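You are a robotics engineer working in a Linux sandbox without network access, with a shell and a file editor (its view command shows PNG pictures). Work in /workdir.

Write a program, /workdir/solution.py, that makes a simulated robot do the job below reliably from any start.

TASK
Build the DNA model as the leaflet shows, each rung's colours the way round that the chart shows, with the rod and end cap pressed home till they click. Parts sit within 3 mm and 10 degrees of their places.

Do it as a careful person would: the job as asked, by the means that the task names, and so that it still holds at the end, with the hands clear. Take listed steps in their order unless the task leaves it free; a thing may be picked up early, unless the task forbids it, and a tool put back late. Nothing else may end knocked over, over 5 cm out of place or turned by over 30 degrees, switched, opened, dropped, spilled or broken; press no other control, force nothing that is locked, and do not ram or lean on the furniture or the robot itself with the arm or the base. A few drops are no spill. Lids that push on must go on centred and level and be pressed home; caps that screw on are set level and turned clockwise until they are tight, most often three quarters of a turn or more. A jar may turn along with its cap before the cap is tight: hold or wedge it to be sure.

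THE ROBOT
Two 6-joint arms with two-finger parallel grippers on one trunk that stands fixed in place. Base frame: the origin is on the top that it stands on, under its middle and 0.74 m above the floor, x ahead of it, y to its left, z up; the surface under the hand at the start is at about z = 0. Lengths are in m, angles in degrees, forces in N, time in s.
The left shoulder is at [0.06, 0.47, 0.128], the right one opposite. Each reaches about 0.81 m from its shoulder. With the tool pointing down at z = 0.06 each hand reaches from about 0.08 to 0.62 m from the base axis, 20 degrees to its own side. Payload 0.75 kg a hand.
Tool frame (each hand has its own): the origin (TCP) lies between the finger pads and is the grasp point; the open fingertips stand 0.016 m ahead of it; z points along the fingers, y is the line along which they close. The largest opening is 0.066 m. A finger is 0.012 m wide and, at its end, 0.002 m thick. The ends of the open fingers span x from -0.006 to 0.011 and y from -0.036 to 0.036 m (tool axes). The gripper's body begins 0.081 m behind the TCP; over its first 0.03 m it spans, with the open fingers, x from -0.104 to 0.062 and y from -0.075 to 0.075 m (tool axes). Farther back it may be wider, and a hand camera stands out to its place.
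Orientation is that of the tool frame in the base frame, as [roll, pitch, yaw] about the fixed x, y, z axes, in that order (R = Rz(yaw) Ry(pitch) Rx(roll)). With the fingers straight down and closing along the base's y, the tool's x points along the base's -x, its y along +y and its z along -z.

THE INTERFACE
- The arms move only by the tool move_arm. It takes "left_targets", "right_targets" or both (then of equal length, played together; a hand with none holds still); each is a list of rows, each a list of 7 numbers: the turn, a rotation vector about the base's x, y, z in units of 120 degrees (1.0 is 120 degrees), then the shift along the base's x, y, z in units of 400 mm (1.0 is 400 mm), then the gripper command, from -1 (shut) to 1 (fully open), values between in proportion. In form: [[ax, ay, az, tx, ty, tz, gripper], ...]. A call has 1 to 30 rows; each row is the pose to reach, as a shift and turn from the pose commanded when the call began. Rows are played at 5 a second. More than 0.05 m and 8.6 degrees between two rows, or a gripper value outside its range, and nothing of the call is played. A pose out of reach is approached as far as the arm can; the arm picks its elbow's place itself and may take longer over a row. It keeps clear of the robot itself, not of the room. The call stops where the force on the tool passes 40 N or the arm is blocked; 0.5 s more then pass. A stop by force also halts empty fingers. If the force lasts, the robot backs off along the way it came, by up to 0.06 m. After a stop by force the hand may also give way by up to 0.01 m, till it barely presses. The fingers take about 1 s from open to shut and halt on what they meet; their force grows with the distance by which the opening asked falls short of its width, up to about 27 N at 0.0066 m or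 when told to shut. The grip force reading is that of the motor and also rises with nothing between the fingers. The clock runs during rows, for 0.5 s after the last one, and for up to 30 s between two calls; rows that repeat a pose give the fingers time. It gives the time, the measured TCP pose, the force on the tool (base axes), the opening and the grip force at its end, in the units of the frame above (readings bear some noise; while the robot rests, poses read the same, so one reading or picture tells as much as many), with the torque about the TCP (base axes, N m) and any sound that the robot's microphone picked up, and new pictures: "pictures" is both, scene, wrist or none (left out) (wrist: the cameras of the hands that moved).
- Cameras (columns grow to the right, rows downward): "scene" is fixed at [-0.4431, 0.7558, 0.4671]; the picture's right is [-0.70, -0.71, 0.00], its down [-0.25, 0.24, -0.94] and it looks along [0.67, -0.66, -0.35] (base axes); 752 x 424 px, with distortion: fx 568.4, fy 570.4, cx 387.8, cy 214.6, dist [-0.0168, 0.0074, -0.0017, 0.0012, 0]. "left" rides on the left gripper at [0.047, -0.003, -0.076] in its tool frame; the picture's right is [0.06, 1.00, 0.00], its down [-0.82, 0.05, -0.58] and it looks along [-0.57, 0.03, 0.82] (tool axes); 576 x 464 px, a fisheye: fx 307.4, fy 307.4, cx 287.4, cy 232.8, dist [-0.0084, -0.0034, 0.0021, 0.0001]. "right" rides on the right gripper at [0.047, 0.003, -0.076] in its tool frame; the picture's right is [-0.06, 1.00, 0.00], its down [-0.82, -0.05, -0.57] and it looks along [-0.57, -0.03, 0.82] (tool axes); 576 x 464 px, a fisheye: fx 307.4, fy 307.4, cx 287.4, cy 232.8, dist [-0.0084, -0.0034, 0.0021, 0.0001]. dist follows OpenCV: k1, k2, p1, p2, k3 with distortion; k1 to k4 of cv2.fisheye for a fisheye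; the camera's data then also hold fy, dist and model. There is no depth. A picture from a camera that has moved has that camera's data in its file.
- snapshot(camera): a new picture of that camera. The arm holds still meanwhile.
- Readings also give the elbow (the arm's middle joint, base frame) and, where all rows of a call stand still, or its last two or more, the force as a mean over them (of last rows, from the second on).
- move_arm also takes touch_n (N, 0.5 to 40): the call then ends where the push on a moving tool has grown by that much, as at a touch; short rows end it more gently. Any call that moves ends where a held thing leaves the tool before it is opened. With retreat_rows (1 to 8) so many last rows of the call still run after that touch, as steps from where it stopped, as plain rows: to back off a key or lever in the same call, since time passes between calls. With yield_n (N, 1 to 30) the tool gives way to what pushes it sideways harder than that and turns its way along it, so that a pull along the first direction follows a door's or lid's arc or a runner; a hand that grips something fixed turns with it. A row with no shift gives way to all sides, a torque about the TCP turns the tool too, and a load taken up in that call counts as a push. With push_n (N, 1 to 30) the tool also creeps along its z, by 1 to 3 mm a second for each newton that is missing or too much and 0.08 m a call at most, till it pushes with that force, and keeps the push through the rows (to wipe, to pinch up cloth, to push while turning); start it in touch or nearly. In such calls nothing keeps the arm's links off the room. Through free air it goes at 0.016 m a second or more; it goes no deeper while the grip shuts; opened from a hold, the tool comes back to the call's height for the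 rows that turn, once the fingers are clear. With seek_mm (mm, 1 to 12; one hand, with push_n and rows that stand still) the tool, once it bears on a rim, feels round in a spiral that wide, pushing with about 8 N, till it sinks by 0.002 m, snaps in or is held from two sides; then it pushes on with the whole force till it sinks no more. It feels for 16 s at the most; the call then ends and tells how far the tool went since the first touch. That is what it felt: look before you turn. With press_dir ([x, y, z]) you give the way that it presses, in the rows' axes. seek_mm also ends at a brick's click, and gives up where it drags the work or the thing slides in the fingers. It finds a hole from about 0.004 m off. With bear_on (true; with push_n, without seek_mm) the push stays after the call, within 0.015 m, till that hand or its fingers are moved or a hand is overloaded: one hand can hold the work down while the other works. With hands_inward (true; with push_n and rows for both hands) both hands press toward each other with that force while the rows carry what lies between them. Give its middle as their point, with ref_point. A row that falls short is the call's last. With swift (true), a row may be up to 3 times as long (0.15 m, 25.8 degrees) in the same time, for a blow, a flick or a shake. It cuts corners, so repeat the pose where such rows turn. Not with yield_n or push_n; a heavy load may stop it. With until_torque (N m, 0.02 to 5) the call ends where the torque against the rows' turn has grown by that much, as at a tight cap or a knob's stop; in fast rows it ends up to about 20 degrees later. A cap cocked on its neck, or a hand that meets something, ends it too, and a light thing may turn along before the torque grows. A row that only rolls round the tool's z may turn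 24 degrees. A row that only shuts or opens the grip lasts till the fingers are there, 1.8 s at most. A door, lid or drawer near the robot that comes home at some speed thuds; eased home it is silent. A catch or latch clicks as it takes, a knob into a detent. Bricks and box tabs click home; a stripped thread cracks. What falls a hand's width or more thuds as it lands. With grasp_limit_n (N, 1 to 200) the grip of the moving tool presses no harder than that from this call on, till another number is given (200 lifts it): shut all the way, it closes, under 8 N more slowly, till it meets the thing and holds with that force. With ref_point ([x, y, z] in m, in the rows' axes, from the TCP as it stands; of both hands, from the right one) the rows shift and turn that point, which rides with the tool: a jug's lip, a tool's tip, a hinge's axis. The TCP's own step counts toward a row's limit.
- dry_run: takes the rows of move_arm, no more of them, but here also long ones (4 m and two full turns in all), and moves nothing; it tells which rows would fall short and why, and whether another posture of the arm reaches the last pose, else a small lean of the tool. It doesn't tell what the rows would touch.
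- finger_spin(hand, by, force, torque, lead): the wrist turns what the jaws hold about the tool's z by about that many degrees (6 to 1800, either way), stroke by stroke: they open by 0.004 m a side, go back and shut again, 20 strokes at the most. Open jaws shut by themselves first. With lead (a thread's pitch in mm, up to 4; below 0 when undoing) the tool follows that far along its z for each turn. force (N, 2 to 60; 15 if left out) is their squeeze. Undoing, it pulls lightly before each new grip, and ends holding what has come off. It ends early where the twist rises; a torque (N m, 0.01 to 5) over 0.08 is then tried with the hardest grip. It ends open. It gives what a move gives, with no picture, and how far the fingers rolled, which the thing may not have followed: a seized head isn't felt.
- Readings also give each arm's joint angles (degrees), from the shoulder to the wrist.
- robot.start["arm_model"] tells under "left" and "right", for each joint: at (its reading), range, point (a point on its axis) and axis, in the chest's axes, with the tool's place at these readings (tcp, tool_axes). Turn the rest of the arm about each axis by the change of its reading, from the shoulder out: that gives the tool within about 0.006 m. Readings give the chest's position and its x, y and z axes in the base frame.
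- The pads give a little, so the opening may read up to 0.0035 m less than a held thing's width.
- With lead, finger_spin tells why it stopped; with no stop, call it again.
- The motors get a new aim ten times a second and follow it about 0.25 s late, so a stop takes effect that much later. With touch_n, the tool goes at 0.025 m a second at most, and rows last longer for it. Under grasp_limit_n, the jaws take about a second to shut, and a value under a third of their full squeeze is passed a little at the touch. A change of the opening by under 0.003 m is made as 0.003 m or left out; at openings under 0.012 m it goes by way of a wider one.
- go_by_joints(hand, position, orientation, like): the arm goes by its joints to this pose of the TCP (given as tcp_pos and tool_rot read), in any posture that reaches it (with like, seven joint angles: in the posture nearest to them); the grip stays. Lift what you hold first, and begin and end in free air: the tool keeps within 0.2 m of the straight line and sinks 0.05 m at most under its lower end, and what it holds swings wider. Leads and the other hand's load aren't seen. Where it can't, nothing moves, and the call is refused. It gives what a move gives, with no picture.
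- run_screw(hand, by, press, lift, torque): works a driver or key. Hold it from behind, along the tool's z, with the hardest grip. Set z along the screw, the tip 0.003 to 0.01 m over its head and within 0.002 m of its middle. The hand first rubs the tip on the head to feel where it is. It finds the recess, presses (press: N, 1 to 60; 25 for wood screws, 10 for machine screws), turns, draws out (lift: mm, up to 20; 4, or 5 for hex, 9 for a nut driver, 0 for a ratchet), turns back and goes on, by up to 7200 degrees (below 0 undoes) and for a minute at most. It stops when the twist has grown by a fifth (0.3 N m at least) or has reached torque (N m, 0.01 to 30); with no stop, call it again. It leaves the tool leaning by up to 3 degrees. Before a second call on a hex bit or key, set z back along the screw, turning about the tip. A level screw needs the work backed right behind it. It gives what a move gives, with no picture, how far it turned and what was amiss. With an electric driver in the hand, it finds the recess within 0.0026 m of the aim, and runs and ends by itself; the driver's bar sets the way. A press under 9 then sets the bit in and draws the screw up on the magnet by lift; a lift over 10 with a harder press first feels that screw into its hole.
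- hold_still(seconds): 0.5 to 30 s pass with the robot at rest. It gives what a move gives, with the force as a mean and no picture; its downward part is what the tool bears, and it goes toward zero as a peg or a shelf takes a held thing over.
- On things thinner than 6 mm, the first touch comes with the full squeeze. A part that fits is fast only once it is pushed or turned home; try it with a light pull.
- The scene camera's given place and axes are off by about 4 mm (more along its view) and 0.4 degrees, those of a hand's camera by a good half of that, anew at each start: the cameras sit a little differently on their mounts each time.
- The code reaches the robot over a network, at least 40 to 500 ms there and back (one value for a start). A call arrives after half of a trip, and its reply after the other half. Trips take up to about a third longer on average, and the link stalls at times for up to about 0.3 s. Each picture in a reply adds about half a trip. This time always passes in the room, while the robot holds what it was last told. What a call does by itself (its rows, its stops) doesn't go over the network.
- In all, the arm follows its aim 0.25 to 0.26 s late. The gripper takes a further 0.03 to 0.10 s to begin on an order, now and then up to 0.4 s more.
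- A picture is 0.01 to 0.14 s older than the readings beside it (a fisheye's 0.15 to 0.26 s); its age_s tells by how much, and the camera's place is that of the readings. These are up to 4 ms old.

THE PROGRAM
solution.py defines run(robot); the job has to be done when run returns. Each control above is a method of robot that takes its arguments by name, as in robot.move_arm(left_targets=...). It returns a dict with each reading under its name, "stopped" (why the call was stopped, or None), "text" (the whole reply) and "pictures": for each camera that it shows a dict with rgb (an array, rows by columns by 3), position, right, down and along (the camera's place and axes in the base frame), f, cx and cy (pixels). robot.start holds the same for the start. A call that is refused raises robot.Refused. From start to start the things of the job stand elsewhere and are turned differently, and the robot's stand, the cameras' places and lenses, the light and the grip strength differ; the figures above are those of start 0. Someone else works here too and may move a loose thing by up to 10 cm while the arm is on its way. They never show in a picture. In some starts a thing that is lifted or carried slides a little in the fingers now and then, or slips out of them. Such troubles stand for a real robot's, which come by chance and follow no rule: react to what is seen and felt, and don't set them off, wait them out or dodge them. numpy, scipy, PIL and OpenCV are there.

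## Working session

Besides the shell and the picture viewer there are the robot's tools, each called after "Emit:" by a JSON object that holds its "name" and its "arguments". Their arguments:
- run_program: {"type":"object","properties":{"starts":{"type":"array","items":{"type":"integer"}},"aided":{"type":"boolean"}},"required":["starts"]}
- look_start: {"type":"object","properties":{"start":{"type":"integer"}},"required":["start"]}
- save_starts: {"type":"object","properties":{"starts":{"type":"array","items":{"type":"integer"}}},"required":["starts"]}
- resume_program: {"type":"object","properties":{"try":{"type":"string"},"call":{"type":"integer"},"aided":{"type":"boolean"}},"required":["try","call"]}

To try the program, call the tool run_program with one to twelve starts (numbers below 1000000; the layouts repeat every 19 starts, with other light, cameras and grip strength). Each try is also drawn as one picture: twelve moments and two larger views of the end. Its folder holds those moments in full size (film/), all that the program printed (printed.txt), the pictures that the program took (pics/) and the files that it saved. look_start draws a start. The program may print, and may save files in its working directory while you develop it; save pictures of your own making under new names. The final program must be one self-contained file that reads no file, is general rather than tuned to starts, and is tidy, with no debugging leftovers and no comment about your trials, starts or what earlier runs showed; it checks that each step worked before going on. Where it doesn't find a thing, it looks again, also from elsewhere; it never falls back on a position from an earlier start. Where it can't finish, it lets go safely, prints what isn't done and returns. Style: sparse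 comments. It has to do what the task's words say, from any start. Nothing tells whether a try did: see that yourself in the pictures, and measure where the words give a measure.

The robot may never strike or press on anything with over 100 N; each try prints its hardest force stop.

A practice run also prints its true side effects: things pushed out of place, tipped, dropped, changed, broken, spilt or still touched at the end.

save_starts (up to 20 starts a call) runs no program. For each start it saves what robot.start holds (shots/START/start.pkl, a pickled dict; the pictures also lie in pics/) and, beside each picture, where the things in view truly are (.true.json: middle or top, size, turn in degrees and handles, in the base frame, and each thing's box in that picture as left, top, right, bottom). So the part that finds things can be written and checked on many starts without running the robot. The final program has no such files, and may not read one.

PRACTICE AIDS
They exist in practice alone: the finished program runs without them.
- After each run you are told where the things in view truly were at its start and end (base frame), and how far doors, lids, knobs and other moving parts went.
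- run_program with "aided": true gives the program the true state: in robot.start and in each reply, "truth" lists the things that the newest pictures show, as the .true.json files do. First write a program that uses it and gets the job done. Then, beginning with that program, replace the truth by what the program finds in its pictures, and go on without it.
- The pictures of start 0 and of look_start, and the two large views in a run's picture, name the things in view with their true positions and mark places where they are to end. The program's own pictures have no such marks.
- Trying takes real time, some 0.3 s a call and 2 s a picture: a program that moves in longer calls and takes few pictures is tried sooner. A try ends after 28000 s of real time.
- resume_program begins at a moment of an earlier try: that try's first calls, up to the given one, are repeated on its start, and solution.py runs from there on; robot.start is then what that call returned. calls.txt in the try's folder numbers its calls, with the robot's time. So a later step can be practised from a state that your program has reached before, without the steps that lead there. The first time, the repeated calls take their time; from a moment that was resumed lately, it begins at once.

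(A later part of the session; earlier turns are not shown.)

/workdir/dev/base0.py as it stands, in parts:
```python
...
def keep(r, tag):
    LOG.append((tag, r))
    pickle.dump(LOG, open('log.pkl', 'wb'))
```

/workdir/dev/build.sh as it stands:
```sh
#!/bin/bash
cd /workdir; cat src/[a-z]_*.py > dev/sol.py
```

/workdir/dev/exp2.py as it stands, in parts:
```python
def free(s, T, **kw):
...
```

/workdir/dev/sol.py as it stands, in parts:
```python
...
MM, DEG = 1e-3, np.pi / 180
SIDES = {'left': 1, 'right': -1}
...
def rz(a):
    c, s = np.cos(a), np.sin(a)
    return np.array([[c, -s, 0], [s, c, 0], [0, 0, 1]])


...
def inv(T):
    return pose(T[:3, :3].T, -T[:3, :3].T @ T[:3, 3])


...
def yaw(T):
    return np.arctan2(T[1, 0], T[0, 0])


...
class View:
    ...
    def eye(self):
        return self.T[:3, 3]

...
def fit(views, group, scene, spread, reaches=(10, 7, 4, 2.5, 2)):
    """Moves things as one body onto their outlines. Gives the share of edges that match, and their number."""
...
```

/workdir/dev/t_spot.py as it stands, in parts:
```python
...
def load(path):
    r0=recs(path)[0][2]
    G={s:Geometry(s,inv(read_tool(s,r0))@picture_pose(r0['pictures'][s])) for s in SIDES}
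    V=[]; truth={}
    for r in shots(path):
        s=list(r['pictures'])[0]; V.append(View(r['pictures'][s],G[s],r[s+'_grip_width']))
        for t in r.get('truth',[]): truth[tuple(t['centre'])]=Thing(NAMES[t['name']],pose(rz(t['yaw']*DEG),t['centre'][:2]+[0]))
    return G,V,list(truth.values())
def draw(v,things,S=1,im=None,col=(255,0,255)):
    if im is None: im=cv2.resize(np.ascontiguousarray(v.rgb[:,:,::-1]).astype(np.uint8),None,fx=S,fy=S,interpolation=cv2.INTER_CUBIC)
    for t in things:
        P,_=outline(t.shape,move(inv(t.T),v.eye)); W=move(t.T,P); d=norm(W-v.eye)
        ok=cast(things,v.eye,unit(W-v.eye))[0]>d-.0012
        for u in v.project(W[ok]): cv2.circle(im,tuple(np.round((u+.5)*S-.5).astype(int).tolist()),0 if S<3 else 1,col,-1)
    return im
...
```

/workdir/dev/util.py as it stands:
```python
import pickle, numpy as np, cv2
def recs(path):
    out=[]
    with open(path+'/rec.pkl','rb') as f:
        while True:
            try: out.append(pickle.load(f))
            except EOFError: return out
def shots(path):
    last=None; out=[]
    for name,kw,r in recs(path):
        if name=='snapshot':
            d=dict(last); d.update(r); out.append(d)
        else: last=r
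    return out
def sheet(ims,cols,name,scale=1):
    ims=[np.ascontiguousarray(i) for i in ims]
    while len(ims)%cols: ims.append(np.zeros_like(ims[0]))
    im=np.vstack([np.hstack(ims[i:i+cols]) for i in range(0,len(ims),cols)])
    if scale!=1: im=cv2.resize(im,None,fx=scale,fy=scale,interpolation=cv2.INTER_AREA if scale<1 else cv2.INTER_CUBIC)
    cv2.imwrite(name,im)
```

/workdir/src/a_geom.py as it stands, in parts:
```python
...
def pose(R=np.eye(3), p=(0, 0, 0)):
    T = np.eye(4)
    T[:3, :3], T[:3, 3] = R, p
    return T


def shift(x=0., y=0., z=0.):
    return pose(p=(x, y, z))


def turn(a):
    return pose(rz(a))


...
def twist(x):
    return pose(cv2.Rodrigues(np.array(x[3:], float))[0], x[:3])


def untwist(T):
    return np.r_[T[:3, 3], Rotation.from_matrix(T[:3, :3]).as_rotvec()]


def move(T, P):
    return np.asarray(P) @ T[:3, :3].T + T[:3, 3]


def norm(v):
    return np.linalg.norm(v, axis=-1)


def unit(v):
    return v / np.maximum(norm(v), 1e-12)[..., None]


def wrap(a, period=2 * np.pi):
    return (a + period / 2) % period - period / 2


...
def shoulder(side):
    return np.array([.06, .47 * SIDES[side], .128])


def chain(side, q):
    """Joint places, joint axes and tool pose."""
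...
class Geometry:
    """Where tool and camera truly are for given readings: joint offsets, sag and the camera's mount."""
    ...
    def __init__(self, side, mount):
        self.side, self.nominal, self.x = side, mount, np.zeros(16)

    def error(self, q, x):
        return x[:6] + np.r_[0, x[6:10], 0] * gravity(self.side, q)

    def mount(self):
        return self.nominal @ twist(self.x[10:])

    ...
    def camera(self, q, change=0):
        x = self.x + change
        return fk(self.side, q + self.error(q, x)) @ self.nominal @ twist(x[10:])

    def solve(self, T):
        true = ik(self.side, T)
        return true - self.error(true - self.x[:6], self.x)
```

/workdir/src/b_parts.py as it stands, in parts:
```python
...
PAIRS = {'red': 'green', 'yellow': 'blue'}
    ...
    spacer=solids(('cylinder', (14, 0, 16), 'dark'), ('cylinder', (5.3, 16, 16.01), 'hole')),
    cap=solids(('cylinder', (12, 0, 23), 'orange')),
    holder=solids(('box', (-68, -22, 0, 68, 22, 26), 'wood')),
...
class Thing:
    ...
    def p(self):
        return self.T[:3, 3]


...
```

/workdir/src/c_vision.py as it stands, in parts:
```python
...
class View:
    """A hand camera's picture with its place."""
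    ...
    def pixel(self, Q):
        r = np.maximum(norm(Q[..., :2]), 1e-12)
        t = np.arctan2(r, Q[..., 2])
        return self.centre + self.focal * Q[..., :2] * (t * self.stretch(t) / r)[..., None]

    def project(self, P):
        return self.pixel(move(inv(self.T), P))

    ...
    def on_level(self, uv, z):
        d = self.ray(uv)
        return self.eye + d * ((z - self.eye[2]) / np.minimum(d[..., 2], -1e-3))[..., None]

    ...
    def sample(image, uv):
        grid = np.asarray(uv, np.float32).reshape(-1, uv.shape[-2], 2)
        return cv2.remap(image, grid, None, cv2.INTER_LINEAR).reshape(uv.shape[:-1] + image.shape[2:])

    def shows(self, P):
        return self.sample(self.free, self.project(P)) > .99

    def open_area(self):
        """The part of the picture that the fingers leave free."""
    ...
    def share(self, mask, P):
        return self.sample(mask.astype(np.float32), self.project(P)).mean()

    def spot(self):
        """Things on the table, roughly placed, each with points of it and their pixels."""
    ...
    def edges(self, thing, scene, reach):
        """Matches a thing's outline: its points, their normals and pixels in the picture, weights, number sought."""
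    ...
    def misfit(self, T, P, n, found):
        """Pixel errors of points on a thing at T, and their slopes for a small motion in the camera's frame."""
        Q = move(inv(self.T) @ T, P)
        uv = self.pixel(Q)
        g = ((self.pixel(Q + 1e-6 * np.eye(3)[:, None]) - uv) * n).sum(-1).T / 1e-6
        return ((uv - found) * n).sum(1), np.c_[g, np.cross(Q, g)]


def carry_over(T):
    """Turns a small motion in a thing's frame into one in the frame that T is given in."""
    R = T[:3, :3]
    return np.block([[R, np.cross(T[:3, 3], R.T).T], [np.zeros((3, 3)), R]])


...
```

View /tmp/a.png

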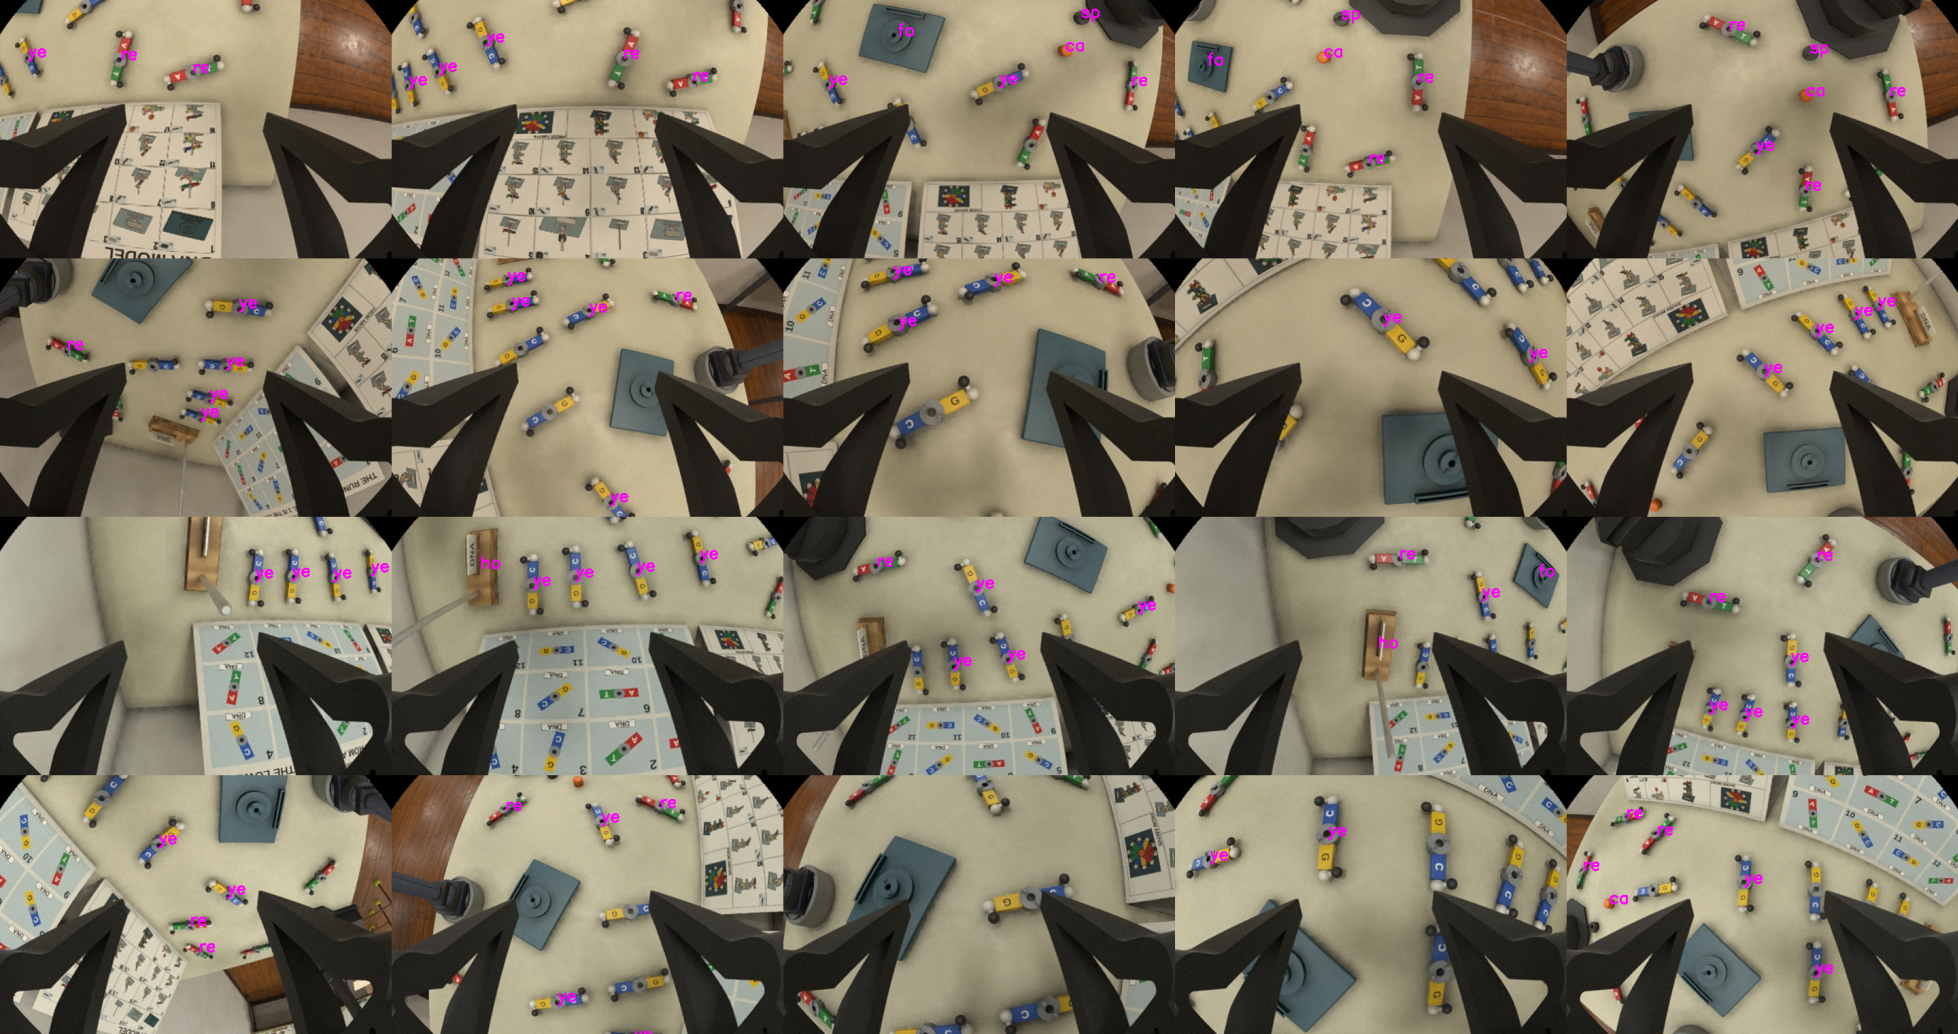

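```bash
cd /workdir/src; sed -i "s/('cylinder', (12, 0, 23), 'orange')/('cylinder', (12, 0, 22), 'orange')/" b_parts.py; cat > d_calib.py <<'E'


# ---------------------------------------------------------------- self-calibration

PLAY = np.r_[[.3 * MM] * 3, [.08 * DEG] * 3]


def adjust(links, softness, steps=3):
    """Fits the arms' geometry and the things' places on the table to matched points in many views."""
    views, things = (list(dict.fromkeys(link[k] for link in links)) for k in (0, 1))
    geometries = list(dict.fromkeys(view.geometry for view in views))
    sizes = [16] * len(geometries) + [6] * len(views) + [3] * len(things)
    slots = dict(zip(geometries + views + things, np.split(np.arange(sum(sizes)), np.cumsum(sizes))))
    prior = np.concatenate([Geometry.SPREAD] * len(geometries) + [PLAY] * len(views) + [(.1, .1, 1)] * len(things)) ** -2
    for _ in range(steps):
        state = np.concatenate([g.x for g in geometries] + [v.play for v in views] + [np.zeros(3 * len(things))])
        H, b = np.diag(prior), prior * state
        slopes = {}
        for view in views:
            C = view.geometry.camera(view.q)
            slopes[view] = np.array([untwist(inv(view.geometry.camera(view.q, d)) @ C) for d in np.eye(16) * 1e-5]).T / 1e-5
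        for view, thing, P, n, found, weight in links:
            r, J = view.misfit(thing.T, P, n, found)
            J = np.c_[J @ slopes[view], -J, J @ carry_over(inv(view.T) @ thing.T)[:, (0, 1, 5)]]
            weight = weight / (1 + (r / softness) ** 2)
            at = np.r_[slots[view.geometry], slots[view], slots[thing]]
            H[np.ix_(at, at)] += J.T @ (J * weight[:, None])
            b[at] += J.T @ (weight * r)
        x = -np.linalg.solve(H, b)
        for geometry in geometries:
            geometry.x = geometry.x + x[slots[geometry]]
        for view in views:
            view.play = view.play + x[slots[view]]
            view.T = view.geometry.camera(view.q) @ twist(view.play)
        for thing in things:
            dx, dy, da = x[slots[thing]]
            thing.T = thing.T @ pose(rz(da), (dx, dy, 0))


def alike(a, b, distance, angle=15 * DEG):
    """Whether two sightings may be one thing."""
    turned = abs(wrap(yaw(a.T) - yaw(b.T), 2 * np.pi if a.kind in PAIRS else np.pi))
    return a.kind == b.kind and norm(a.p - b.p) < distance and (turned < angle or a.kind in ('spacer', 'cap'))


def pair_up(new, known, motions, distance):
    """Of several motions takes the one that lays most new things on known ones, and gives those pairs."""
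    best, best_score = {}, 0
    for M, cost in motions:
        pairs, score = {}, -cost
        for thing in new:
            moved = Thing(thing.kind, M @ thing.T)
            near = [k for k in known if alike(moved, k, distance)]
            if near:
                pairs[thing] = min(near, key=lambda k: norm(k.p - moved.p))
                score += 1 - .5 * norm(pairs[thing].p - moved.p) / distance
        if score > best_score:
            best, best_score = pairs, score
    return best


def chart_one_side(views):
    """Strings one arm's views together by the things that they share."""
    things, links = [], []
    for view in views:
        view.T = view.geometry.camera(view.q)
        sightings = view.spot()
        new = [s[0] for s in sightings]
        steps = [k.p - t.p for t in new for k in things if alike(t, k, .05)] + [np.zeros(3)]
        pairs = pair_up(new, things, [(shift(*d), norm(d) / .07) for d in steps], .022)
        for thing, P, uv in sightings:
            if thing not in pairs:
                things.append(thing)
            weight = np.full(2 * len(P), .3 if thing.kind in PAIRS else .03)
            links.append((view, pairs.get(thing, thing), P.repeat(2, 0), np.tile(np.eye(2), (len(P), 1)), uv.repeat(2, 0), weight))
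        for softness in (20, 4) if links else ():
            adjust(links, softness, 2)
    return links


def calibrate(views):
    """Finds both arms' geometry from the survey pictures."""
    left, right = (chart_one_side([v for v in views if v.geometry.side == side]) for side in SIDES)

    def swing(side, a):
        return shift(*shoulder(side)) @ turn(a) @ shift(*-shoulder(side))

    angles = np.arange(-6, 6.1, 1.5) * DEG
    motions = [(swing('left', -a) @ swing('right', b), np.hypot(a, b) * 5) for a in angles for b in angles]
    pairs = pair_up(*({link[1] for link in links} for links in (right, left)), motions, .02)
    links = left + [(view, pairs.get(thing, thing), *rest) for view, thing, *rest in right]
    for softness in (40, 10, 3):
        adjust(links, softness)
    things = []
    for thing in dict.fromkeys(link[1] for link in links):
        if not any(alike(thing, other, .02) for other in things):
            things.append(thing)
    for thing in things:
        if thing.kind == 'foot':
            face_foot(views, thing, things)
    for reach in (5, 3, 2):
        links = []
        for view in views:
            for thing in things:
                if thing.kind in (*PAIRS, 'foot') and norm(thing.p - view.eye) < .48 and view.shows(move(thing.T, SPAN)).any():
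                    *match, sought = view.edges(thing, things, reach)
                    r = view.misfit(thing.T, *match[:3])[0]
                    if (np.abs(r) < .6 * reach).sum() > max(.5 * sought, 12):
                        links.append((view, thing, *match[:3], match[3] * min(1, 30 / len(r)) ** .5))
        adjust(links, .15 * reach + .3)
    return things, links


SPAN = np.array([(-40, 0, 10), (0, 0, 10), (40, 0, 10)]) * MM


def face_foot(views, foot, scene):
    """Settles which long side of the foot has the slot."""
    views = sorted((v for v in views if v.shows(move(foot.T, SPAN)).all()), key=lambda v: norm(v.eye - foot.p))[:3]
    trials = [Thing('foot', foot.T @ turn(a)) for a in (0, np.pi)]
    others = [t for t in scene if t is not foot]
    scores = [fit(views, [t], others, ON_TABLE, (6, 3, 2))[0] for t in trials]
    foot.T = pose(rz(yaw(trials[np.argmax(scores)].T)), trials[np.argmax(scores)].p * (1, 1, 0))
    return scores


ON_TABLE = np.r_[10 * MM, 10 * MM, .3 * MM, .1 * DEG, .1 * DEG, 10 * DEG]
E
cd ../dev; ./build.sh; cat > t_cal.py <<'E'
from t_spot import *
np.set_printoptions(precision=2,suppress=True,linewidth=200)
def run_one(path,show=False):
    G,V,truth=load(path); t=time.time()
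    things,links=calibrate(V)
    r=np.concatenate([l[0].misfit(l[1].T,*l[2:5])[0] for l in links])
    E=[];extra=[]
    for th in things:
        m=[k for k in truth if k.kind==th.kind and norm(k.p-th.p)<.03]
        if m: E.append(np.r_[(th.p-m[0].p)[:2]/MM,wrap(yaw(th.T)-yaw(m[0].T))/DEG if th.kind not in('cap','spacer') else 0])
        elif th.kind!='holder': extra.append((th.kind,th.p[:2]))
    E=np.array(E); miss=[(k.kind,k.p[:2]) for k in truth if k.kind not in('rod','plate') and not any(k.kind==th.kind and norm(k.p-th.p)<.03 for th in things)]
    play=np.array([v.play for v in V])
    print(path[8:],'%.1fs'%(time.time()-t),'n',len(things),'links',len(links),'med %.2f'%np.median(abs(r)),'maxerr',abs(E).max(0),'play rms',np.sqrt((play**2).mean(0))/np.r_[[MM]*3,[DEG]*3],'extra',extra,'miss',miss)
    for g in G.values(): print('    ',g.x[:10]/DEG,g.x[10:13]/MM,g.x[13:]/DEG)
    return G,V,things,truth
if __name__=='__main__':
    for st in sys.argv[1:]:
        G,V,things,truth=run_one('../runs/'+st)
E
python t_cal.py 007_start{1,2,5,8,9,13,15,18} 006_start{0,3,4,15}
```

```text
007_start1 4.9s n 17 links 106 med 0.23 maxerr [10.49  3.78  1.36] play rms [0.07 0.08 0.12 0.05 0.04 0.02] extra [('cap', array([0.49, 0.33])), ('spacer', array([0.57, 0.22]))] miss []
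     [-2.59 -0.14 -1.1   5.39 -2.57  1.19  0.04  0.2   0.25  0.06] [ 1.66  0.49 -3.75] [0.02 0.13 0.08]
     [-1.27 -0.3  -0.34  2.    0.02 -0.09  0.02  0.17  0.14  0.23] [-1.19  2.21 -0.65] [-0.15  0.03  0.04]
007_start2 4.8s n 17 links 105 med 0.27 maxerr [4.55 4.1  1.05] play rms [0.12 0.18 0.18 0.08 0.07 0.09] extra [('spacer', array([0.55, 0.2 ])), ('cap', array([0.23, 0.27]))] miss []
     [ 0.56 -0.6   0.51  0.05  0.33  0.03  0.05 -0.08  0.88  0.98] [-0.17 -0.42  2.61] [ 0.09 -0.05 -0.03]
     [-0.18 -1.07  1.05  1.89 -2.05 -1.06  0.04 -0.16  0.43  1.04] [ 1.51 -1.13  2.26] [-0.17 -0.17 -0.18]
007_start5 4.6s n 16 links 104 med 0.24 maxerr [5.33 3.7  0.97] play rms [0.07 0.1  0.18 0.06 0.04 0.05] extra [('cap', array([0.24, 0.47])), ('spacer', array([0.51, 0.23]))] miss [('foot', array([0.14, 0.05]))]
     [ 0.39 -0.08 -0.94 -0.02  1.09  1.75  0.03  0.33  0.62 -0.36] [2.53 1.42 5.1 ] [-0.08 -0.17 -0.13]
     [ 0.39  0.27 -0.74  0.24 -0.71  1.8  -0.03  0.23  0.02 -0.23] [ 2.68 -0.59  0.58] [ 0.02 -0.07 -0.06]
007_start8 4.6s n 17 links 100 med 0.26 maxerr [10.72  7.52  1.56] play rms [0.08 0.09 0.14 0.05 0.04 0.03] extra [('cap', array([0.37, 0.44])), ('spacer', array([0.54, 0.19]))] miss []
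     [ 0.37 -0.68  0.79 -3.61 -1.52 -2.08  0.04 -0.1   0.04  0.49] [ 0.87  1.19 -1.3 ] [-0.09 -0.05 -0.11]
     [-0.23 -0.17  0.32 -1.96  1.94 -1.52  0.01  0.04  0.47  1.22] [ 2.92  0.64 -0.25] [ 0.07 -0.01 -0.11]
007_start9 5.1s n 17 links 113 med 0.25 maxerr [5.02 2.53 0.83] play rms [0.09 0.08 0.1  0.03 0.04 0.04] extra [('spacer', array([0.55, 0.21])), ('cap', array([0.19, 0.28]))] miss []
     [ 1.16 -0.05 -0.44 -2.02  1.55  2.06 -0.02  0.13  0.03 -0.39] [1.74 0.96 3.63] [-0.05  0.06  0.06]
     [ 1.68  0.07 -0.39 -3.78 -0.21 -0.97 -0.01  0.04  0.21  0.41] [ 1.46 -0.15 -2.08] [-0.22 -0.24 -0.23]
007_start13 4.8s n 17 links 104 med 0.26 maxerr [3.15 4.07 1.07] play rms [0.08 0.06 0.12 0.03 0.03 0.05] extra [('cap', array([0.32, 0.42])), ('spacer', array([0.56, 0.17]))] miss []
     [ 0.07  0.45  0.17 -1.02 -0.51 -4.91 -0.03 -0.09 -0.02  0.09] [ 0.5  -2.71 -2.47] [ 0.08 -0.03 -0.16]
     [-0.52 -0.    0.39  0.79  0.52 -2.85 -0.01 -0.03 -0.11  0.22] [-1.16 -0.63 -1.95] [-0.11  0.17  0.07]
007_start15 4.3s n 16 links 97 med 0.26 maxerr [4.77 1.29 0.56] play rms [0.16 0.12 0.15 0.04 0.08 0.06] extra [] miss []
     [ 1.16 -0.85  0.47 -2.6   1.27  3.71  0.06 -0.06  0.58  1.25] [0.52 2.9  8.26] [0.16 0.08 0.15]
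     [-0.94 -0.98  0.72  2.9   1.02 -0.55  0.05 -0.2   0.52  1.51] [ 2.89 -1.74  2.9 ] [ 0.03 -0.15 -0.19]
007_start18 4.9s n 17 links 113 med 0.25 maxerr [5.18 1.25 0.89] play rms [0.1  0.08 0.1  0.03 0.04 0.04] extra [('cap', array([0.42, 0.02])), ('spacer', array([0.53, 0.23]))] miss []
     [ 0.19 -0.59  0.28 -1.02 -1.44 -1.42  0.04 -0.02  0.16  0.28] [ 0.63 -0.32  2.54] [ 0.05 -0.03 -0.08]
     [-1.19 -0.8   0.12  2.7   0.    1.14  0.06  0.    0.18  0.68] [ 1.87 -1.21 -1.88] [-0.15  0.04  0.01]
006_start0 4.9s n 16 links 111 med 0.27 maxerr [10.86  2.98  1.17] play rms [0.17 0.12 0.22 0.06 0.08 0.06] extra [('cap', array([0.09, 0.32]))] miss []
     [ 0.33 -1.06  0.69 -2.55 -0.06  3.1   0.03  0.03  0.38  0.5 ] [0.02 0.65 1.82] [ 0.18 -0.02  0.07]
     [-1.18 -0.57  1.51  2.25  2.3  -0.75 -0.02 -0.26  0.03  0.93] [-0.12  0.69  0.47] [-0.17  0.09  0.05]
006_start3 4.9s n 17 links 114 med 0.25 maxerr [3.03 4.6  0.38] play rms [0.15 0.09 0.15 0.03 0.06 0.04] extra [('cap', array([0.21, 0.28])), ('spacer', array([0.55, 0.19]))] miss []
     [ 1.23 -0.7  -0.43 -3.67  0.85 -1.48  0.04  0.2   0.02  0.31] [ 2.7   0.12 -3.32] [ 0.03  0.07 -0.05]
     [ 0.72 -0.14  0.13 -2.22  1.16 -1.26 -0.03 -0.09  0.23  0.8 ] [-1.62  1.12 -3.62] [0.01 0.07 0.05]
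006_start4 4.7s n 17 links 96 med 0.27 maxerr [2.79 4.47 0.59] play rms [0.09 0.08 0.11 0.03 0.04 0.05] extra [('cap', array([0.33, 0.5 ])), ('spacer', array([0.55, 0.31]))] miss []
     [ 0.59  0.21 -0.07 -1.83  0.09 -0.41 -0.1  -0.05  0.04  0.63] [ 1.75 -1.79 -1.53] [0.15 0.08 0.01]
     [ 0.52 -1.21  0.11 -2.15 -0.77 -0.11  0.16  0.18  0.18  0.11] [0.95 0.61 0.04] [-0.05  0.17  0.1 ]
006_start15 4.7s n 17 links 104 med 0.27 maxerr [3.92 1.36 0.68] play rms [0.19 0.12 0.19 0.05 0.09 0.06] extra [('spacer', array([0.51, 0.22]))] miss []
     [ 1.08 -0.86  0.87 -2.55  1.22  3.7   0.08 -0.16  0.3   0.88] [0.59 2.76 7.14] [0.08 0.04 0.12]
     [-0.87 -0.86  0.39  2.83  0.99 -0.51  0.02 -0.06  0.38  0.89] [ 2.92 -2.38  1.82] [-0.08 -0.06 -0.12]
```

```bash
cd /workdir/dev; cat > /tmp/st.py <<'E'
import sys; sys.path.insert(0,'/workdir/dev')
from t_cal import *
import io,contextlib
S={}; keep={}
for st in ['007_start%d'%i for i in(1,2,5,8,9,13,15,18)]+['006_start%d'%i for i in(0,3,4)]:
    with contextlib.redirect_stdout(io.StringIO()): G,V,things,truth=run_one('../runs/'+st)
    keep[st]=([g.x for g in G.values()],[(t.kind,t.T) for t in things],[v.play for v in V])
    if st in('007_start1','007_start8'):
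        print(st,[(th.kind[0],np.round(th.p[:2],2).tolist(),np.round((th.p-k.p)[:2]*1000).tolist(),round(float(wrap(yaw(th.T)-yaw(k.T))/DEG),1)) for th in things for k in truth if k.kind==th.kind and norm(k.p-th.p)<.03])
    for v in V:
        soft=cv2.GaussianBlur(v.rgb,(0,0),.8)/(v.table*np.float32([.97,1,1.12])); hsv=cv2.cvtColor(soft,cv2.COLOR_RGB2HSV)
        for th in things:
            if th.p[0]>.5: continue
            pts={}
            if th.kind in PAIRS:
                pts={th.kind:[(18,0,13),(38,0,13)],PAIRS[th.kind]:[(-18,0,13),(-38,0,13)],'dark':[(47.5,15.5,16),(-47.5,-15.5,16)],'hole':[(0,0,16)],'hub':[(0,10,16),(0,-10,16)]}
            if th.kind=='foot': pts={'foot':[(60,30,10),(-60,30,10),(60,-30,10),(-60,-30,10),(0,22,18)]}
            if th.kind=='cap': pts={'cap':[(0,0,22),(0,0,8)]}
            if th.kind=='spacer': pts={'spacer':[(9,0,16),(-9,0,16),(0,9,16),(0,-9,16)]}
            if th.kind=='holder': pts={'wood':[(30,15,26),(-30,15,26),(30,-15,26),(-30,-15,26)]}
            if norm(th.p-v.eye)>.5: continue
            for k,P in pts.items():
                W=move(th.T,np.array(P)*MM); ok=v.shows(W)
                uv=np.round(v.project(W)[ok]).astype(int); S.setdefault(k,[]).extend(hsv[uv[:,1],uv[:,0]])
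        uv=np.random.randint(0,[576,464],(300,2)); P=v.on_level(uv,0); ok=(v.free[uv[:,1],uv[:,0]]>0)&(abs(P[:,0]-.25)<.14)&(abs(P[:,1])<.45)
        for th in things: ok&=norm(P-th.p)>(.11 if th.kind in('foot','holder') else .065)
        S.setdefault('table',[]).extend(hsv[uv[ok,1],uv[ok,0]])
pickle.dump(keep,open('/tmp/keep.pkl','wb'))
for k,a in S.items():
    a=np.array(a)
    if k=='red': a[:,0]=wrap(a[:,0],360)
    print(k,len(a),*[np.percentile(a[:,i],[.5,3,50,97,99.5]) for i in range(3)])
E
python /tmp/st.py
```

```text
007_start1 [('r', [0.43, 0.23], [8.0, -2.0], -0.3), ('s', [0.41, 0.5], [10.0, -4.0], 86.0), ('y', [0.43, -0.19], [2.0, -3.0], -0.1), ('y', [0.43, 0.08], [6.0, -3.0], -0.9), ('y', [0.39, -0.06], [4.0, -2.0], -1.0), ('r', [0.31, 0.34], [8.0, -0.0], -0.7), ('r', [0.28, 0.13], [6.0, -1.0], -0.5), ('r', [0.24, -0.22], [2.0, -0.0], -0.5), ('y', [0.29, 0.23], [8.0, -1.0], -1.4), ('y', [0.28, -0.14], [2.0, -2.0], -0.4), ('f', [0.27, -0.0], [5.0, -1.0], -0.3), ('r', [0.15, 0.36], [9.0, 2.0], -1.0), ('y', [0.38, -0.32], [0.0, -2.0], -1.2), ('r', [0.18, -0.38], [1.0, 0.0], -0.5)]
007_start8 [('r', [0.43, 0.33], [2.0, -6.0], -0.7), ('r', [0.36, 0.2], [0.0, -6.0], -0.9), ('y', [0.4, 0.05], [-2.0, -7.0], -1.1), ('s', [0.34, 0.34], [2.0, -7.0], -111.0), ('y', [0.45, -0.26], [-7.0, -7.0], -1.3), ('y', [0.47, -0.14], [-5.0, -8.0], -1.0), ('f', [0.33, -0.14], [-5.0, -6.0], -1.1), ('r', [0.27, 0.09], [-2.0, -4.0], -0.7), ('y', [0.22, 0.19], [0.0, -4.0], -0.7), ('y', [0.17, -0.05], [-4.0, -3.0], -1.3), ('r', [0.12, 0.28], [2.0, -2.0], -1.1), ('r', [0.1, -0.19], [-6.0, -2.0], -1.1), ('r', [0.24, -0.35], [-8.0, -4.0], -0.7), ('y', [0.39, -0.51], [-11.0, -7.0], -1.6)]
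red 792 [-0.51  0.23  1.98  2.98  3.36] [0.39 0.47 0.66 0.73 0.75] [0.78 0.82 0.97 1.08 1.11]
green 782 [127.   127.69 129.97 132.53 133.99] [0.28 0.32 0.49 0.56 0.58] [0.56 0.59 0.72 0.85 0.89]
dark 1754 [  0.46   3.72 254.05 354.33 358.65] [0.   0.   0.02 0.06 0.08] [0.25 0.28 0.36 0.42 0.45]
hole 900 [  4.48  15.84  58.5  333.18 351.3 ] [0.   0.01 0.06 0.15 0.2 ] [0.09 0.11 0.21 0.41 0.47]
hub 1837 [ 46.3  192.32 220.09 246.45 294.51] [0.   0.01 0.03 0.05 0.05] [0.55 0.63 0.76 0.88 0.92]
spacer 159 [  1.15   8.02 269.31 352.66 359.26] [0.   0.01 0.02 0.06 0.08] [0.24 0.25 0.36 0.5  0.53]
cap 88 [19.8  20.67 22.4  26.35 27.95] [0.42 0.53 0.7  0.79 0.8 ] [0.7  0.82 1.16 1.27 1.3 ]
yellow 1159 [43.86 44.78 46.34 49.13 56.44] [0.5  0.57 0.75 0.81 0.83] [0.92 0.98 1.15 1.26 1.3 ]
blue 1166 [220.57 220.89 222.16 224.04 224.68] [0.38 0.45 0.62 0.68 0.69] [0.66 0.72 0.88 1.01 1.07]
table 6225 [ 40.16  43.04  46.83  51.94 205.7 ] [0.02 0.11 0.13 0.16 0.26] [0.3  0.79 1.03 1.12 1.16]
foot 574 [198.33 199.05 201.36 204.28 205.63] [0.2  0.21 0.28 0.34 0.36] [0.4  0.49 0.62 0.72 0.74]
wood 151 [29.2  29.93 31.56 40.64 43.89] [0.07 0.09 0.48 0.5  0.51] [0.48 0.57 0.79 0.91 1.03]
```

```bash
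cd /workdir/dev; sed -i 's/sizes = \[16\] \* len(geometries)/sizes = [len(g.x) for g in geometries]/; s/for d in np.eye(16) \* 1e-5\]).T \/ 1e-5/for d in nudges]).T \/ 1e-5/; s/^    for _ in range(steps):$/    nudges = np.eye(len(Geometry.SPREAD)) * 1e-5\n    for _ in range(steps):/' ../src/d_calib.py; sed -i 's/mount, np.zeros(16)/mount, np.zeros(len(self.SPREAD))/; s/x\[10:\]/x[10:16]/g' ../src/a_geom.py; ./build.sh; cat > /tmp/ex.py <<'E'
import sys; sys.path.insert(0,'/workdir/dev')
from t_cal import *
import sol
S0=Geometry.SPREAD.copy()
def camera(self,q,change=0):
    x=self.x+change; pl,ax,T=chain(self.side,q+self.error(q,x))
    T[:3,3]+=unit(pl[2]-pl[1])*x[21]+unit(pl[3]-pl[2])*x[22]+ax[1]*x[23]
    o=shoulder(self.side)
    return shift(*o)@twist(np.r_[x[16:21],0])@shift(*-o)@T@self.nominal@twist(x[10:16])
Geometry.camera=camera
for name,ex in (('none',[1e-6]*8),('xy',[5*MM]*2+[1e-6]*6),('all',[5*MM]*3+[.3*DEG]*2+[2*MM]*3)):
    Geometry.SPREAD=np.r_[S0,ex]; print(name)
    for st in (1,8,2,15):
        G,V,truth=load('../runs/007_start%d'%st); things,links=calibrate(V)
        r=np.concatenate([l[0].misfit(l[1].T,*l[2:5])[0] for l in links]); play=np.array([v.play for v in V])
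        E=np.array([np.r_[(th.p-k.p)[:2]/MM,wrap(yaw(th.T)-yaw(k.T))/DEG] for th in things for k in truth if k.kind==th.kind and k.kind in PAIRS and norm(k.p-th.p)<.03])
        print(st,'med %.3f'%np.median(abs(r)),'play %.1f'%((play/PLAY)**2).sum(),abs(E).max(0))
        if name!='none':
          for g in G.values(): print('      ',g.x[:10]/DEG,g.x[10:13]/MM,g.x[16:19]/MM,g.x[19:21]/DEG,g.x[21:]/MM)
E
python /tmp/ex.py
```

```text
none
1 med 0.235 play 18.3 [8.68 3.29 1.36]
8 med 0.262 play 22.5 [10.72  7.52  1.56]
2 med 0.269 play 82.7 [4.55 4.1  1.05]
15 med 0.255 play 47.1 [3.99 1.29 0.56]
xy
1 med 0.234 play 18.0 [7.69 2.28 1.2 ]
       [-2.44 -0.09 -1.15  5.39 -2.56  1.18  0.04  0.21  0.24  0.02] [ 1.66  0.48 -3.8 ] [-1.31  0.15  0.  ] [-0.  0.] [0. 0. 0.]
       [-1.09 -0.26 -0.38  2.    0.03 -0.08  0.02  0.17  0.13  0.2 ] [-1.19  2.2  -0.69] [ 1.35 -0.21  0.  ] [-0. -0.] [0. 0. 0.]
8 med 0.262 play 19.3 [10.39  7.67  1.55]
       [ 0.3  -0.38  0.41 -3.61 -1.47 -2.13  0.02 -0.06 -0.02  0.22] [ 0.89  1.07 -1.63] [0.1 1.2 0. ] [-0.  0.] [0. 0. 0.]
       [-0.18  0.1   0.09 -1.95  1.99 -1.48 -0.01  0.04  0.41  1.05] [ 2.94  0.55 -0.54] [-0.   -1.26  0.  ] [-0. -0.] [0. 0. 0.]
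2 med 0.268 play 77.8 [4.88 4.54 1.05]
       [ 0.48 -0.2   0.1   0.04  0.39 -0.03  0.03 -0.05  0.79  0.68] [-0.17 -0.6   2.18] [ 0.08  2.06 -0.  ] [ 0. -0.] [-0. -0.  0.]
       [-0.1  -0.68  0.53  1.9  -1.98 -1.    0.02 -0.1   0.33  0.69] [ 1.53 -1.32  1.81] [ 0.1  -1.33 -0.  ] [0. 0.] [-0. -0. -0.]
15 med 0.242 play 26.3 [3.04 1.98 0.53]
       [ 0.94  0.19 -0.77 -2.6   1.47  3.56 -0.02  0.09  0.37  0.34] [0.51 2.39 7.02] [ 0.09  3.99 -0.  ] [-0.  0.] [-0. -0.  0.]
       [-0.76 -0.05 -0.11  2.92  1.19 -0.41 -0.01 -0.16  0.35  0.88] [ 2.84 -1.94  1.93] [ 0.04 -3.89 -0.  ] [0. 0.] [-0. -0. -0.]
all
1 med 0.231 play 12.4 [8.17 2.43 1.2 ]
       [-2.49  0.05 -1.18  5.4  -2.63  1.15  0.03  0.21  0.53  0.19] [ 1.62  0.08 -2.26] [-1.35  0.39  3.33] [0.01 0.06] [-0.72 -0.    0.6 ]
       [-1.16 -0.07 -0.18  2.08 -0.01 -0.07  0.01  0.1   0.19  0.4 ] [-1.04  2.1  -0.23] [ 1.38 -0.47  0.31] [-0.05 -0.24] [ 0.14 -0.26  0.25]
8 med 0.261 play 17.4 [9.99 7.89 1.55]
       [ 0.27 -0.35  0.37 -3.6  -1.48 -2.14  0.02 -0.03  0.02  0.23] [ 0.86  0.91 -1.38] [0.06 1.36 0.33] [-0.09 -0.03] [-0.15  0.58  0.35]
       [-0.18 -0.05  0.23 -1.9   1.98 -1.46 -0.    0.    0.39  1.12] [ 2.97  0.59 -0.38] [ 0.01 -1.39  0.16] [-0.19  0.  ] [ 0.26  0.02 -0.3 ]
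2 med 0.262 play 52.7 [5.06 3.81 1.01]
       [ 0.43  0.38 -0.45 -0.05  0.48 -0.09 -0.03 -0.    0.61  0.16] [-0.43 -0.38  1.07] [0.28 0.92 1.79] [ 0.16 -0.14] [-3.01 -1.2   0.91]
       [ 0.02 -1.    0.1   1.77 -1.87 -0.94  0.03  0.04  0.09  0.2 ] [ 1.51 -0.83  0.39] [ 0.01 -0.5  -1.93] [0.08 0.38] [-0.16  0.06 -1.58]
15 med 0.238 play 13.0 [3.62 1.08 0.54]
       [ 0.91  0.08 -1.19 -2.54  1.6   3.54 -0.    0.21 -0.   -0.24] [0.48 2.86 4.75] [ 0.18  3.   -3.17] [-0.16  0.06] [-0.74 -0.06 -0.12]
       [-0.68 -0.55 -0.47  2.76  1.27 -0.4   0.04  0.01  0.11  0.06] [ 2.41 -1.51 -0.26] [-0.01 -3.04 -2.94] [0.2  0.39] [-0.04  0.58 -0.41]
```

```bash
cd /workdir/dev; cat > /tmp/tip.py <<'E'
import sys; sys.path.insert(0,'/workdir/dev')
from t_cal import *
keep=pickle.load(open('/tmp/keep.pkl','rb')); ims=[]
for st in ('007_start1','007_start15','007_start5'):
    G,V,truth=load('../runs/'+st)
    for g,x in zip(G.values(),keep[st][0]):
        g.x=x; vs=[v for v in V if v.geometry is g]
        im=np.median([v.rgb for v in vs],0)
        for s in (-1,1):
            uv=vs[0].pixel(move(inv(g.mount()),np.array([(-6,33*s,16),(6,33*s,16),(-6,35*s,16),(6,35*s,16)])*MM))
            c=np.round(vs[0].pixel(move(inv(g.nominal),np.array([0,33*s,16])*MM))).astype(int)
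            t=cv2.resize((255*(im[c[1]-30:c[1]+50,c[0]-30:c[0]+30,::-1]/255)**.6).astype(np.uint8),None,fx=5,fy=5,interpolation=cv2.INTER_CUBIC)
            for u in uv: cv2.circle(t,tuple(np.round((u-c+30+.5)*5-.5).astype(int).tolist()),2,(0,0,255),-1)
            ims.append(t)
sheet(ims,6,'/tmp/a.png')
E
python /tmp/tip.py
```

```text
(no output)
```

View /tmp/a.png

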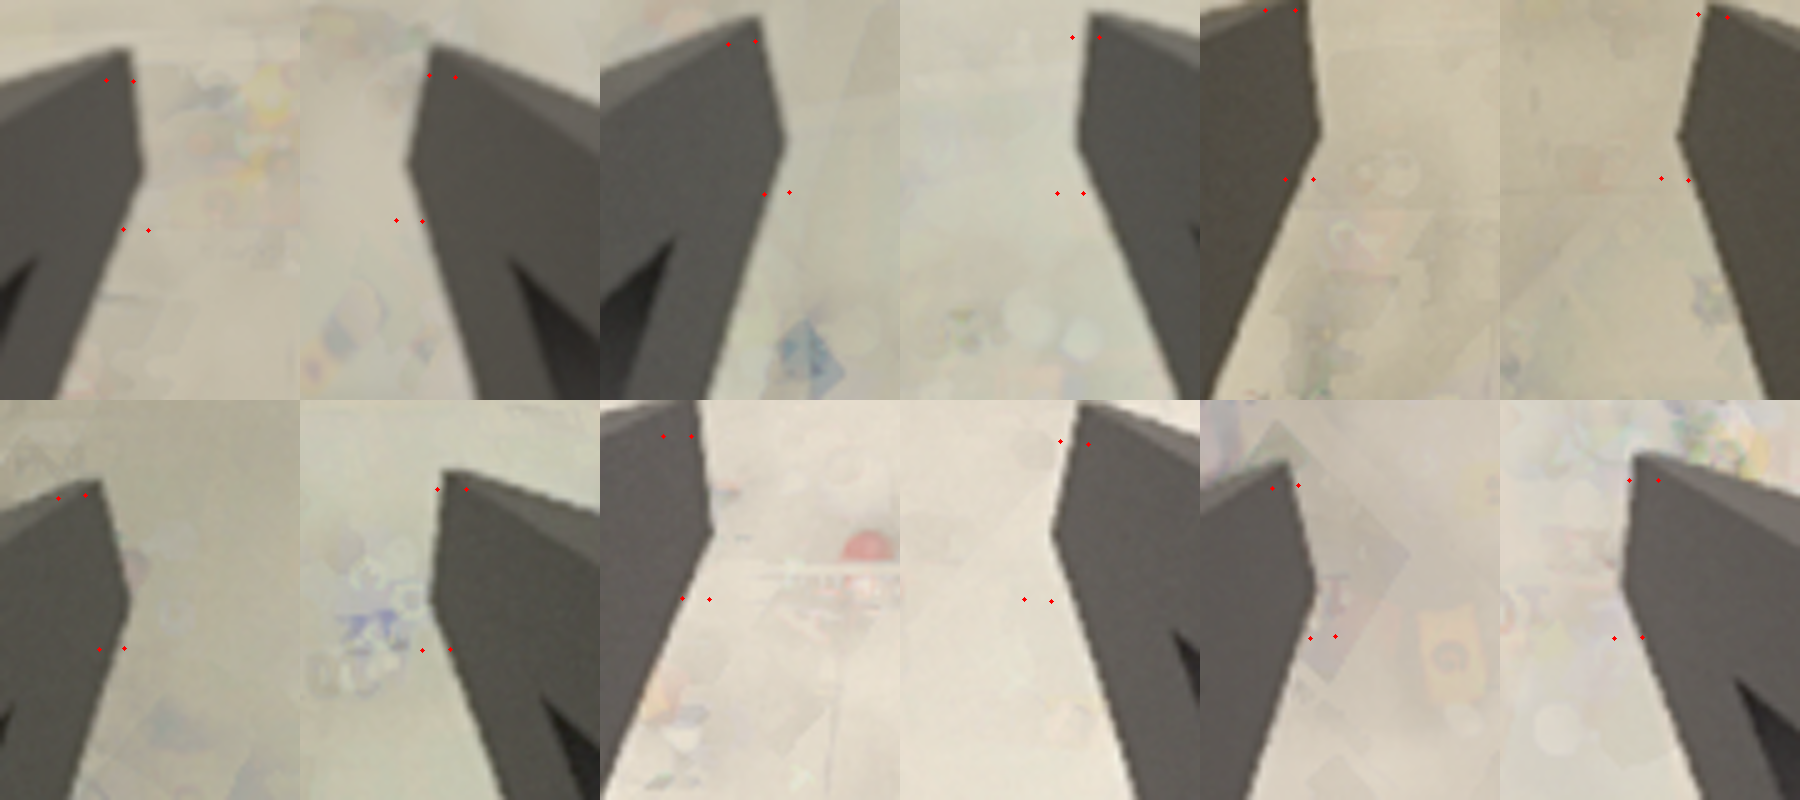

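```bash
cd /workdir/dev; cat > /tmp/tip2.py <<'E'
import sys; sys.path.insert(0,'/workdir/dev')
from t_cal import *
keep=pickle.load(open('/tmp/keep.pkl','rb')); out=[]
for st in keep:
    G,V,truth=load('../runs/'+st)
    for g,x in zip(G.values(),keep[st][0]):
        g.x=x; vs=[v for v in V if v.geometry is g]; v=vs[0]
        im=np.percentile([v.linear[...,1] for v in vs[:5]],60,axis=0).astype(np.float32)
        row=[]
        for s in (-1,1):
            c=v.pixel(move(inv(g.nominal),np.array([8,33*s,16])*MM))
            grid=c+np.mgrid[-24:24:.25,-24:24:.25].transpose(1,2,0)
            patch=View.sample(im,grid); lo,hi=np.percentile(patch,(5,70))
            uv=grid[patch<(lo+hi)/2]; k=uv@(-s*.6,-.8); uv=uv[k>k.max()-.3].mean(0)
            v.T=g.mount(); d=v.ray(uv); P=v.eye+d*(.016-v.eye[2])/d[2]; row+=[P[0]/MM,P[1]/MM]
        out.append(row+[v.opening/MM,x[12]/MM])
o=np.array(out); print(np.c_[(o[:,0]+o[:,2])/2,o[:,0]-o[:,2],(o[:,1]+o[:,3])/2,(o[:,3]-o[:,1])/2,o[:,4:]].T); print(o.mean(0),o.std(0))
E
python /tmp/tip2.py
```

```text
[[  8.39   7.8    7.83   8.22   8.87  10.6    7.57   9.21   8.14   7.8   13.83  12.16   7.03   7.15   7.82   8.47   9.14  10.36  13.03   8.85   8.66   7.68]
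 [  0.04  -0.06   0.06  -0.62  -0.03   5.44   0.14   0.15   0.41  -0.55 -11.37 -10.05   0.23  -0.28   0.28  -0.2    2.52  -4.46 -11.03  -0.44   0.28  -0.31]
 [ -0.1    0.85  -0.04   0.75   0.7   -1.49   0.75   0.18   0.23  -0.23  -1.56   2.65   0.62   0.85   0.78   0.42   2.3   -1.37   4.41   0.87   0.12   0.83]
 [ 32.92  33.21  32.77  32.62  33.07  34.7   33.21  33.27  33.24  32.8   31.37  36.02  32.79  32.47  32.95  32.72  31.24  31.44  36.94  32.55  32.75  32.89]
 [ 66.    66.    66.    66.    66.    66.    66.1   66.1   66.    66.    66.    66.    65.9   65.9   66.    66.    66.    66.    66.    66.    66.1   66.1 ]
 [ -3.75  -0.65   2.61   2.26   5.1    0.58  -1.3   -0.25   3.63  -2.08  -2.47  -1.95   8.26   2.9    2.54  -1.88   1.82   0.47  -3.32  -3.62  -1.53   0.04]]
[  8.35 -32.52   9.71  33.66  66.01   0.34] [1.32 1.19 3.64 2.3  0.05 2.99]
```

```bash
cd /workdir/dev; cat > /tmp/mos.py <<'E'
import sys; sys.path.insert(0,'/workdir/dev')
from t_cal import *
keep=pickle.load(open('/tmp/keep.pkl','rb')); ims=[]; hs=[]
X,Y=np.mgrid[-.1:.64:.002,-.64:.62:.002]; P=np.dstack([X,Y,0*X])
for st in ('007_start1','007_start15','007_start8','007_start18'):
    G,V,truth=load('../runs/'+st)
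    for g,x in zip(G.values(),keep[st][0]): g.x=x
    acc=np.zeros(P.shape); W=np.zeros(X.shape)+1e-9; tb=np.zeros(X.shape)
    for v in V:
        v.T=v.geometry.camera(v.q); v.free=v.open_area(); uv=v.project(P); d=P-v.eye
        w=v.sample(v.free,uv)*(-unit(d)[...,2])**8*(v.eye[2]>.3)
        soft=cv2.GaussianBlur(v.rgb,(0,0),1.2)/(v.table*np.float32([.97,1,1.12])); h,s,val=cv2.split(cv2.cvtColor(soft,cv2.COLOR_RGB2HSV))
        acc+=v.sample(v.rgb/v.table.astype(np.float32),uv)*w[...,None]; W+=w; tb+=v.sample(((s>.08)&(s<.24)&(h>36)&(h<62)&(val>.6)).astype(np.float32),uv)*w
    ims+=[np.clip(acc/W[...,None]*190,0,255).astype(np.uint8)[::-1,::-1,::-1],np.dstack([tb/W*255]*3).astype(np.uint8)[::-1,::-1]]
    ho=[Thing(k,T) for k,T in keep[st][1] if k=='holder'][0]
    for v in sorted([v for v in V if v.shows(move(ho.T,SPAN)).all()],key=lambda v:norm(v.eye-ho.p))[:2]:
        c=np.round(v.project(ho.p)).astype(int); im=np.pad(draw(v,[ho],3),((300,300),(300,300),(0,0))); hs.append(im[c[1]*3+100:c[1]*3+500,c[0]*3+100:c[0]*3+500])
sheet(ims,4,'/tmp/a.png',.75); sheet(hs,4,'/tmp/b.png')
E
python /tmp/mos.py
```

```text
(no output)
```

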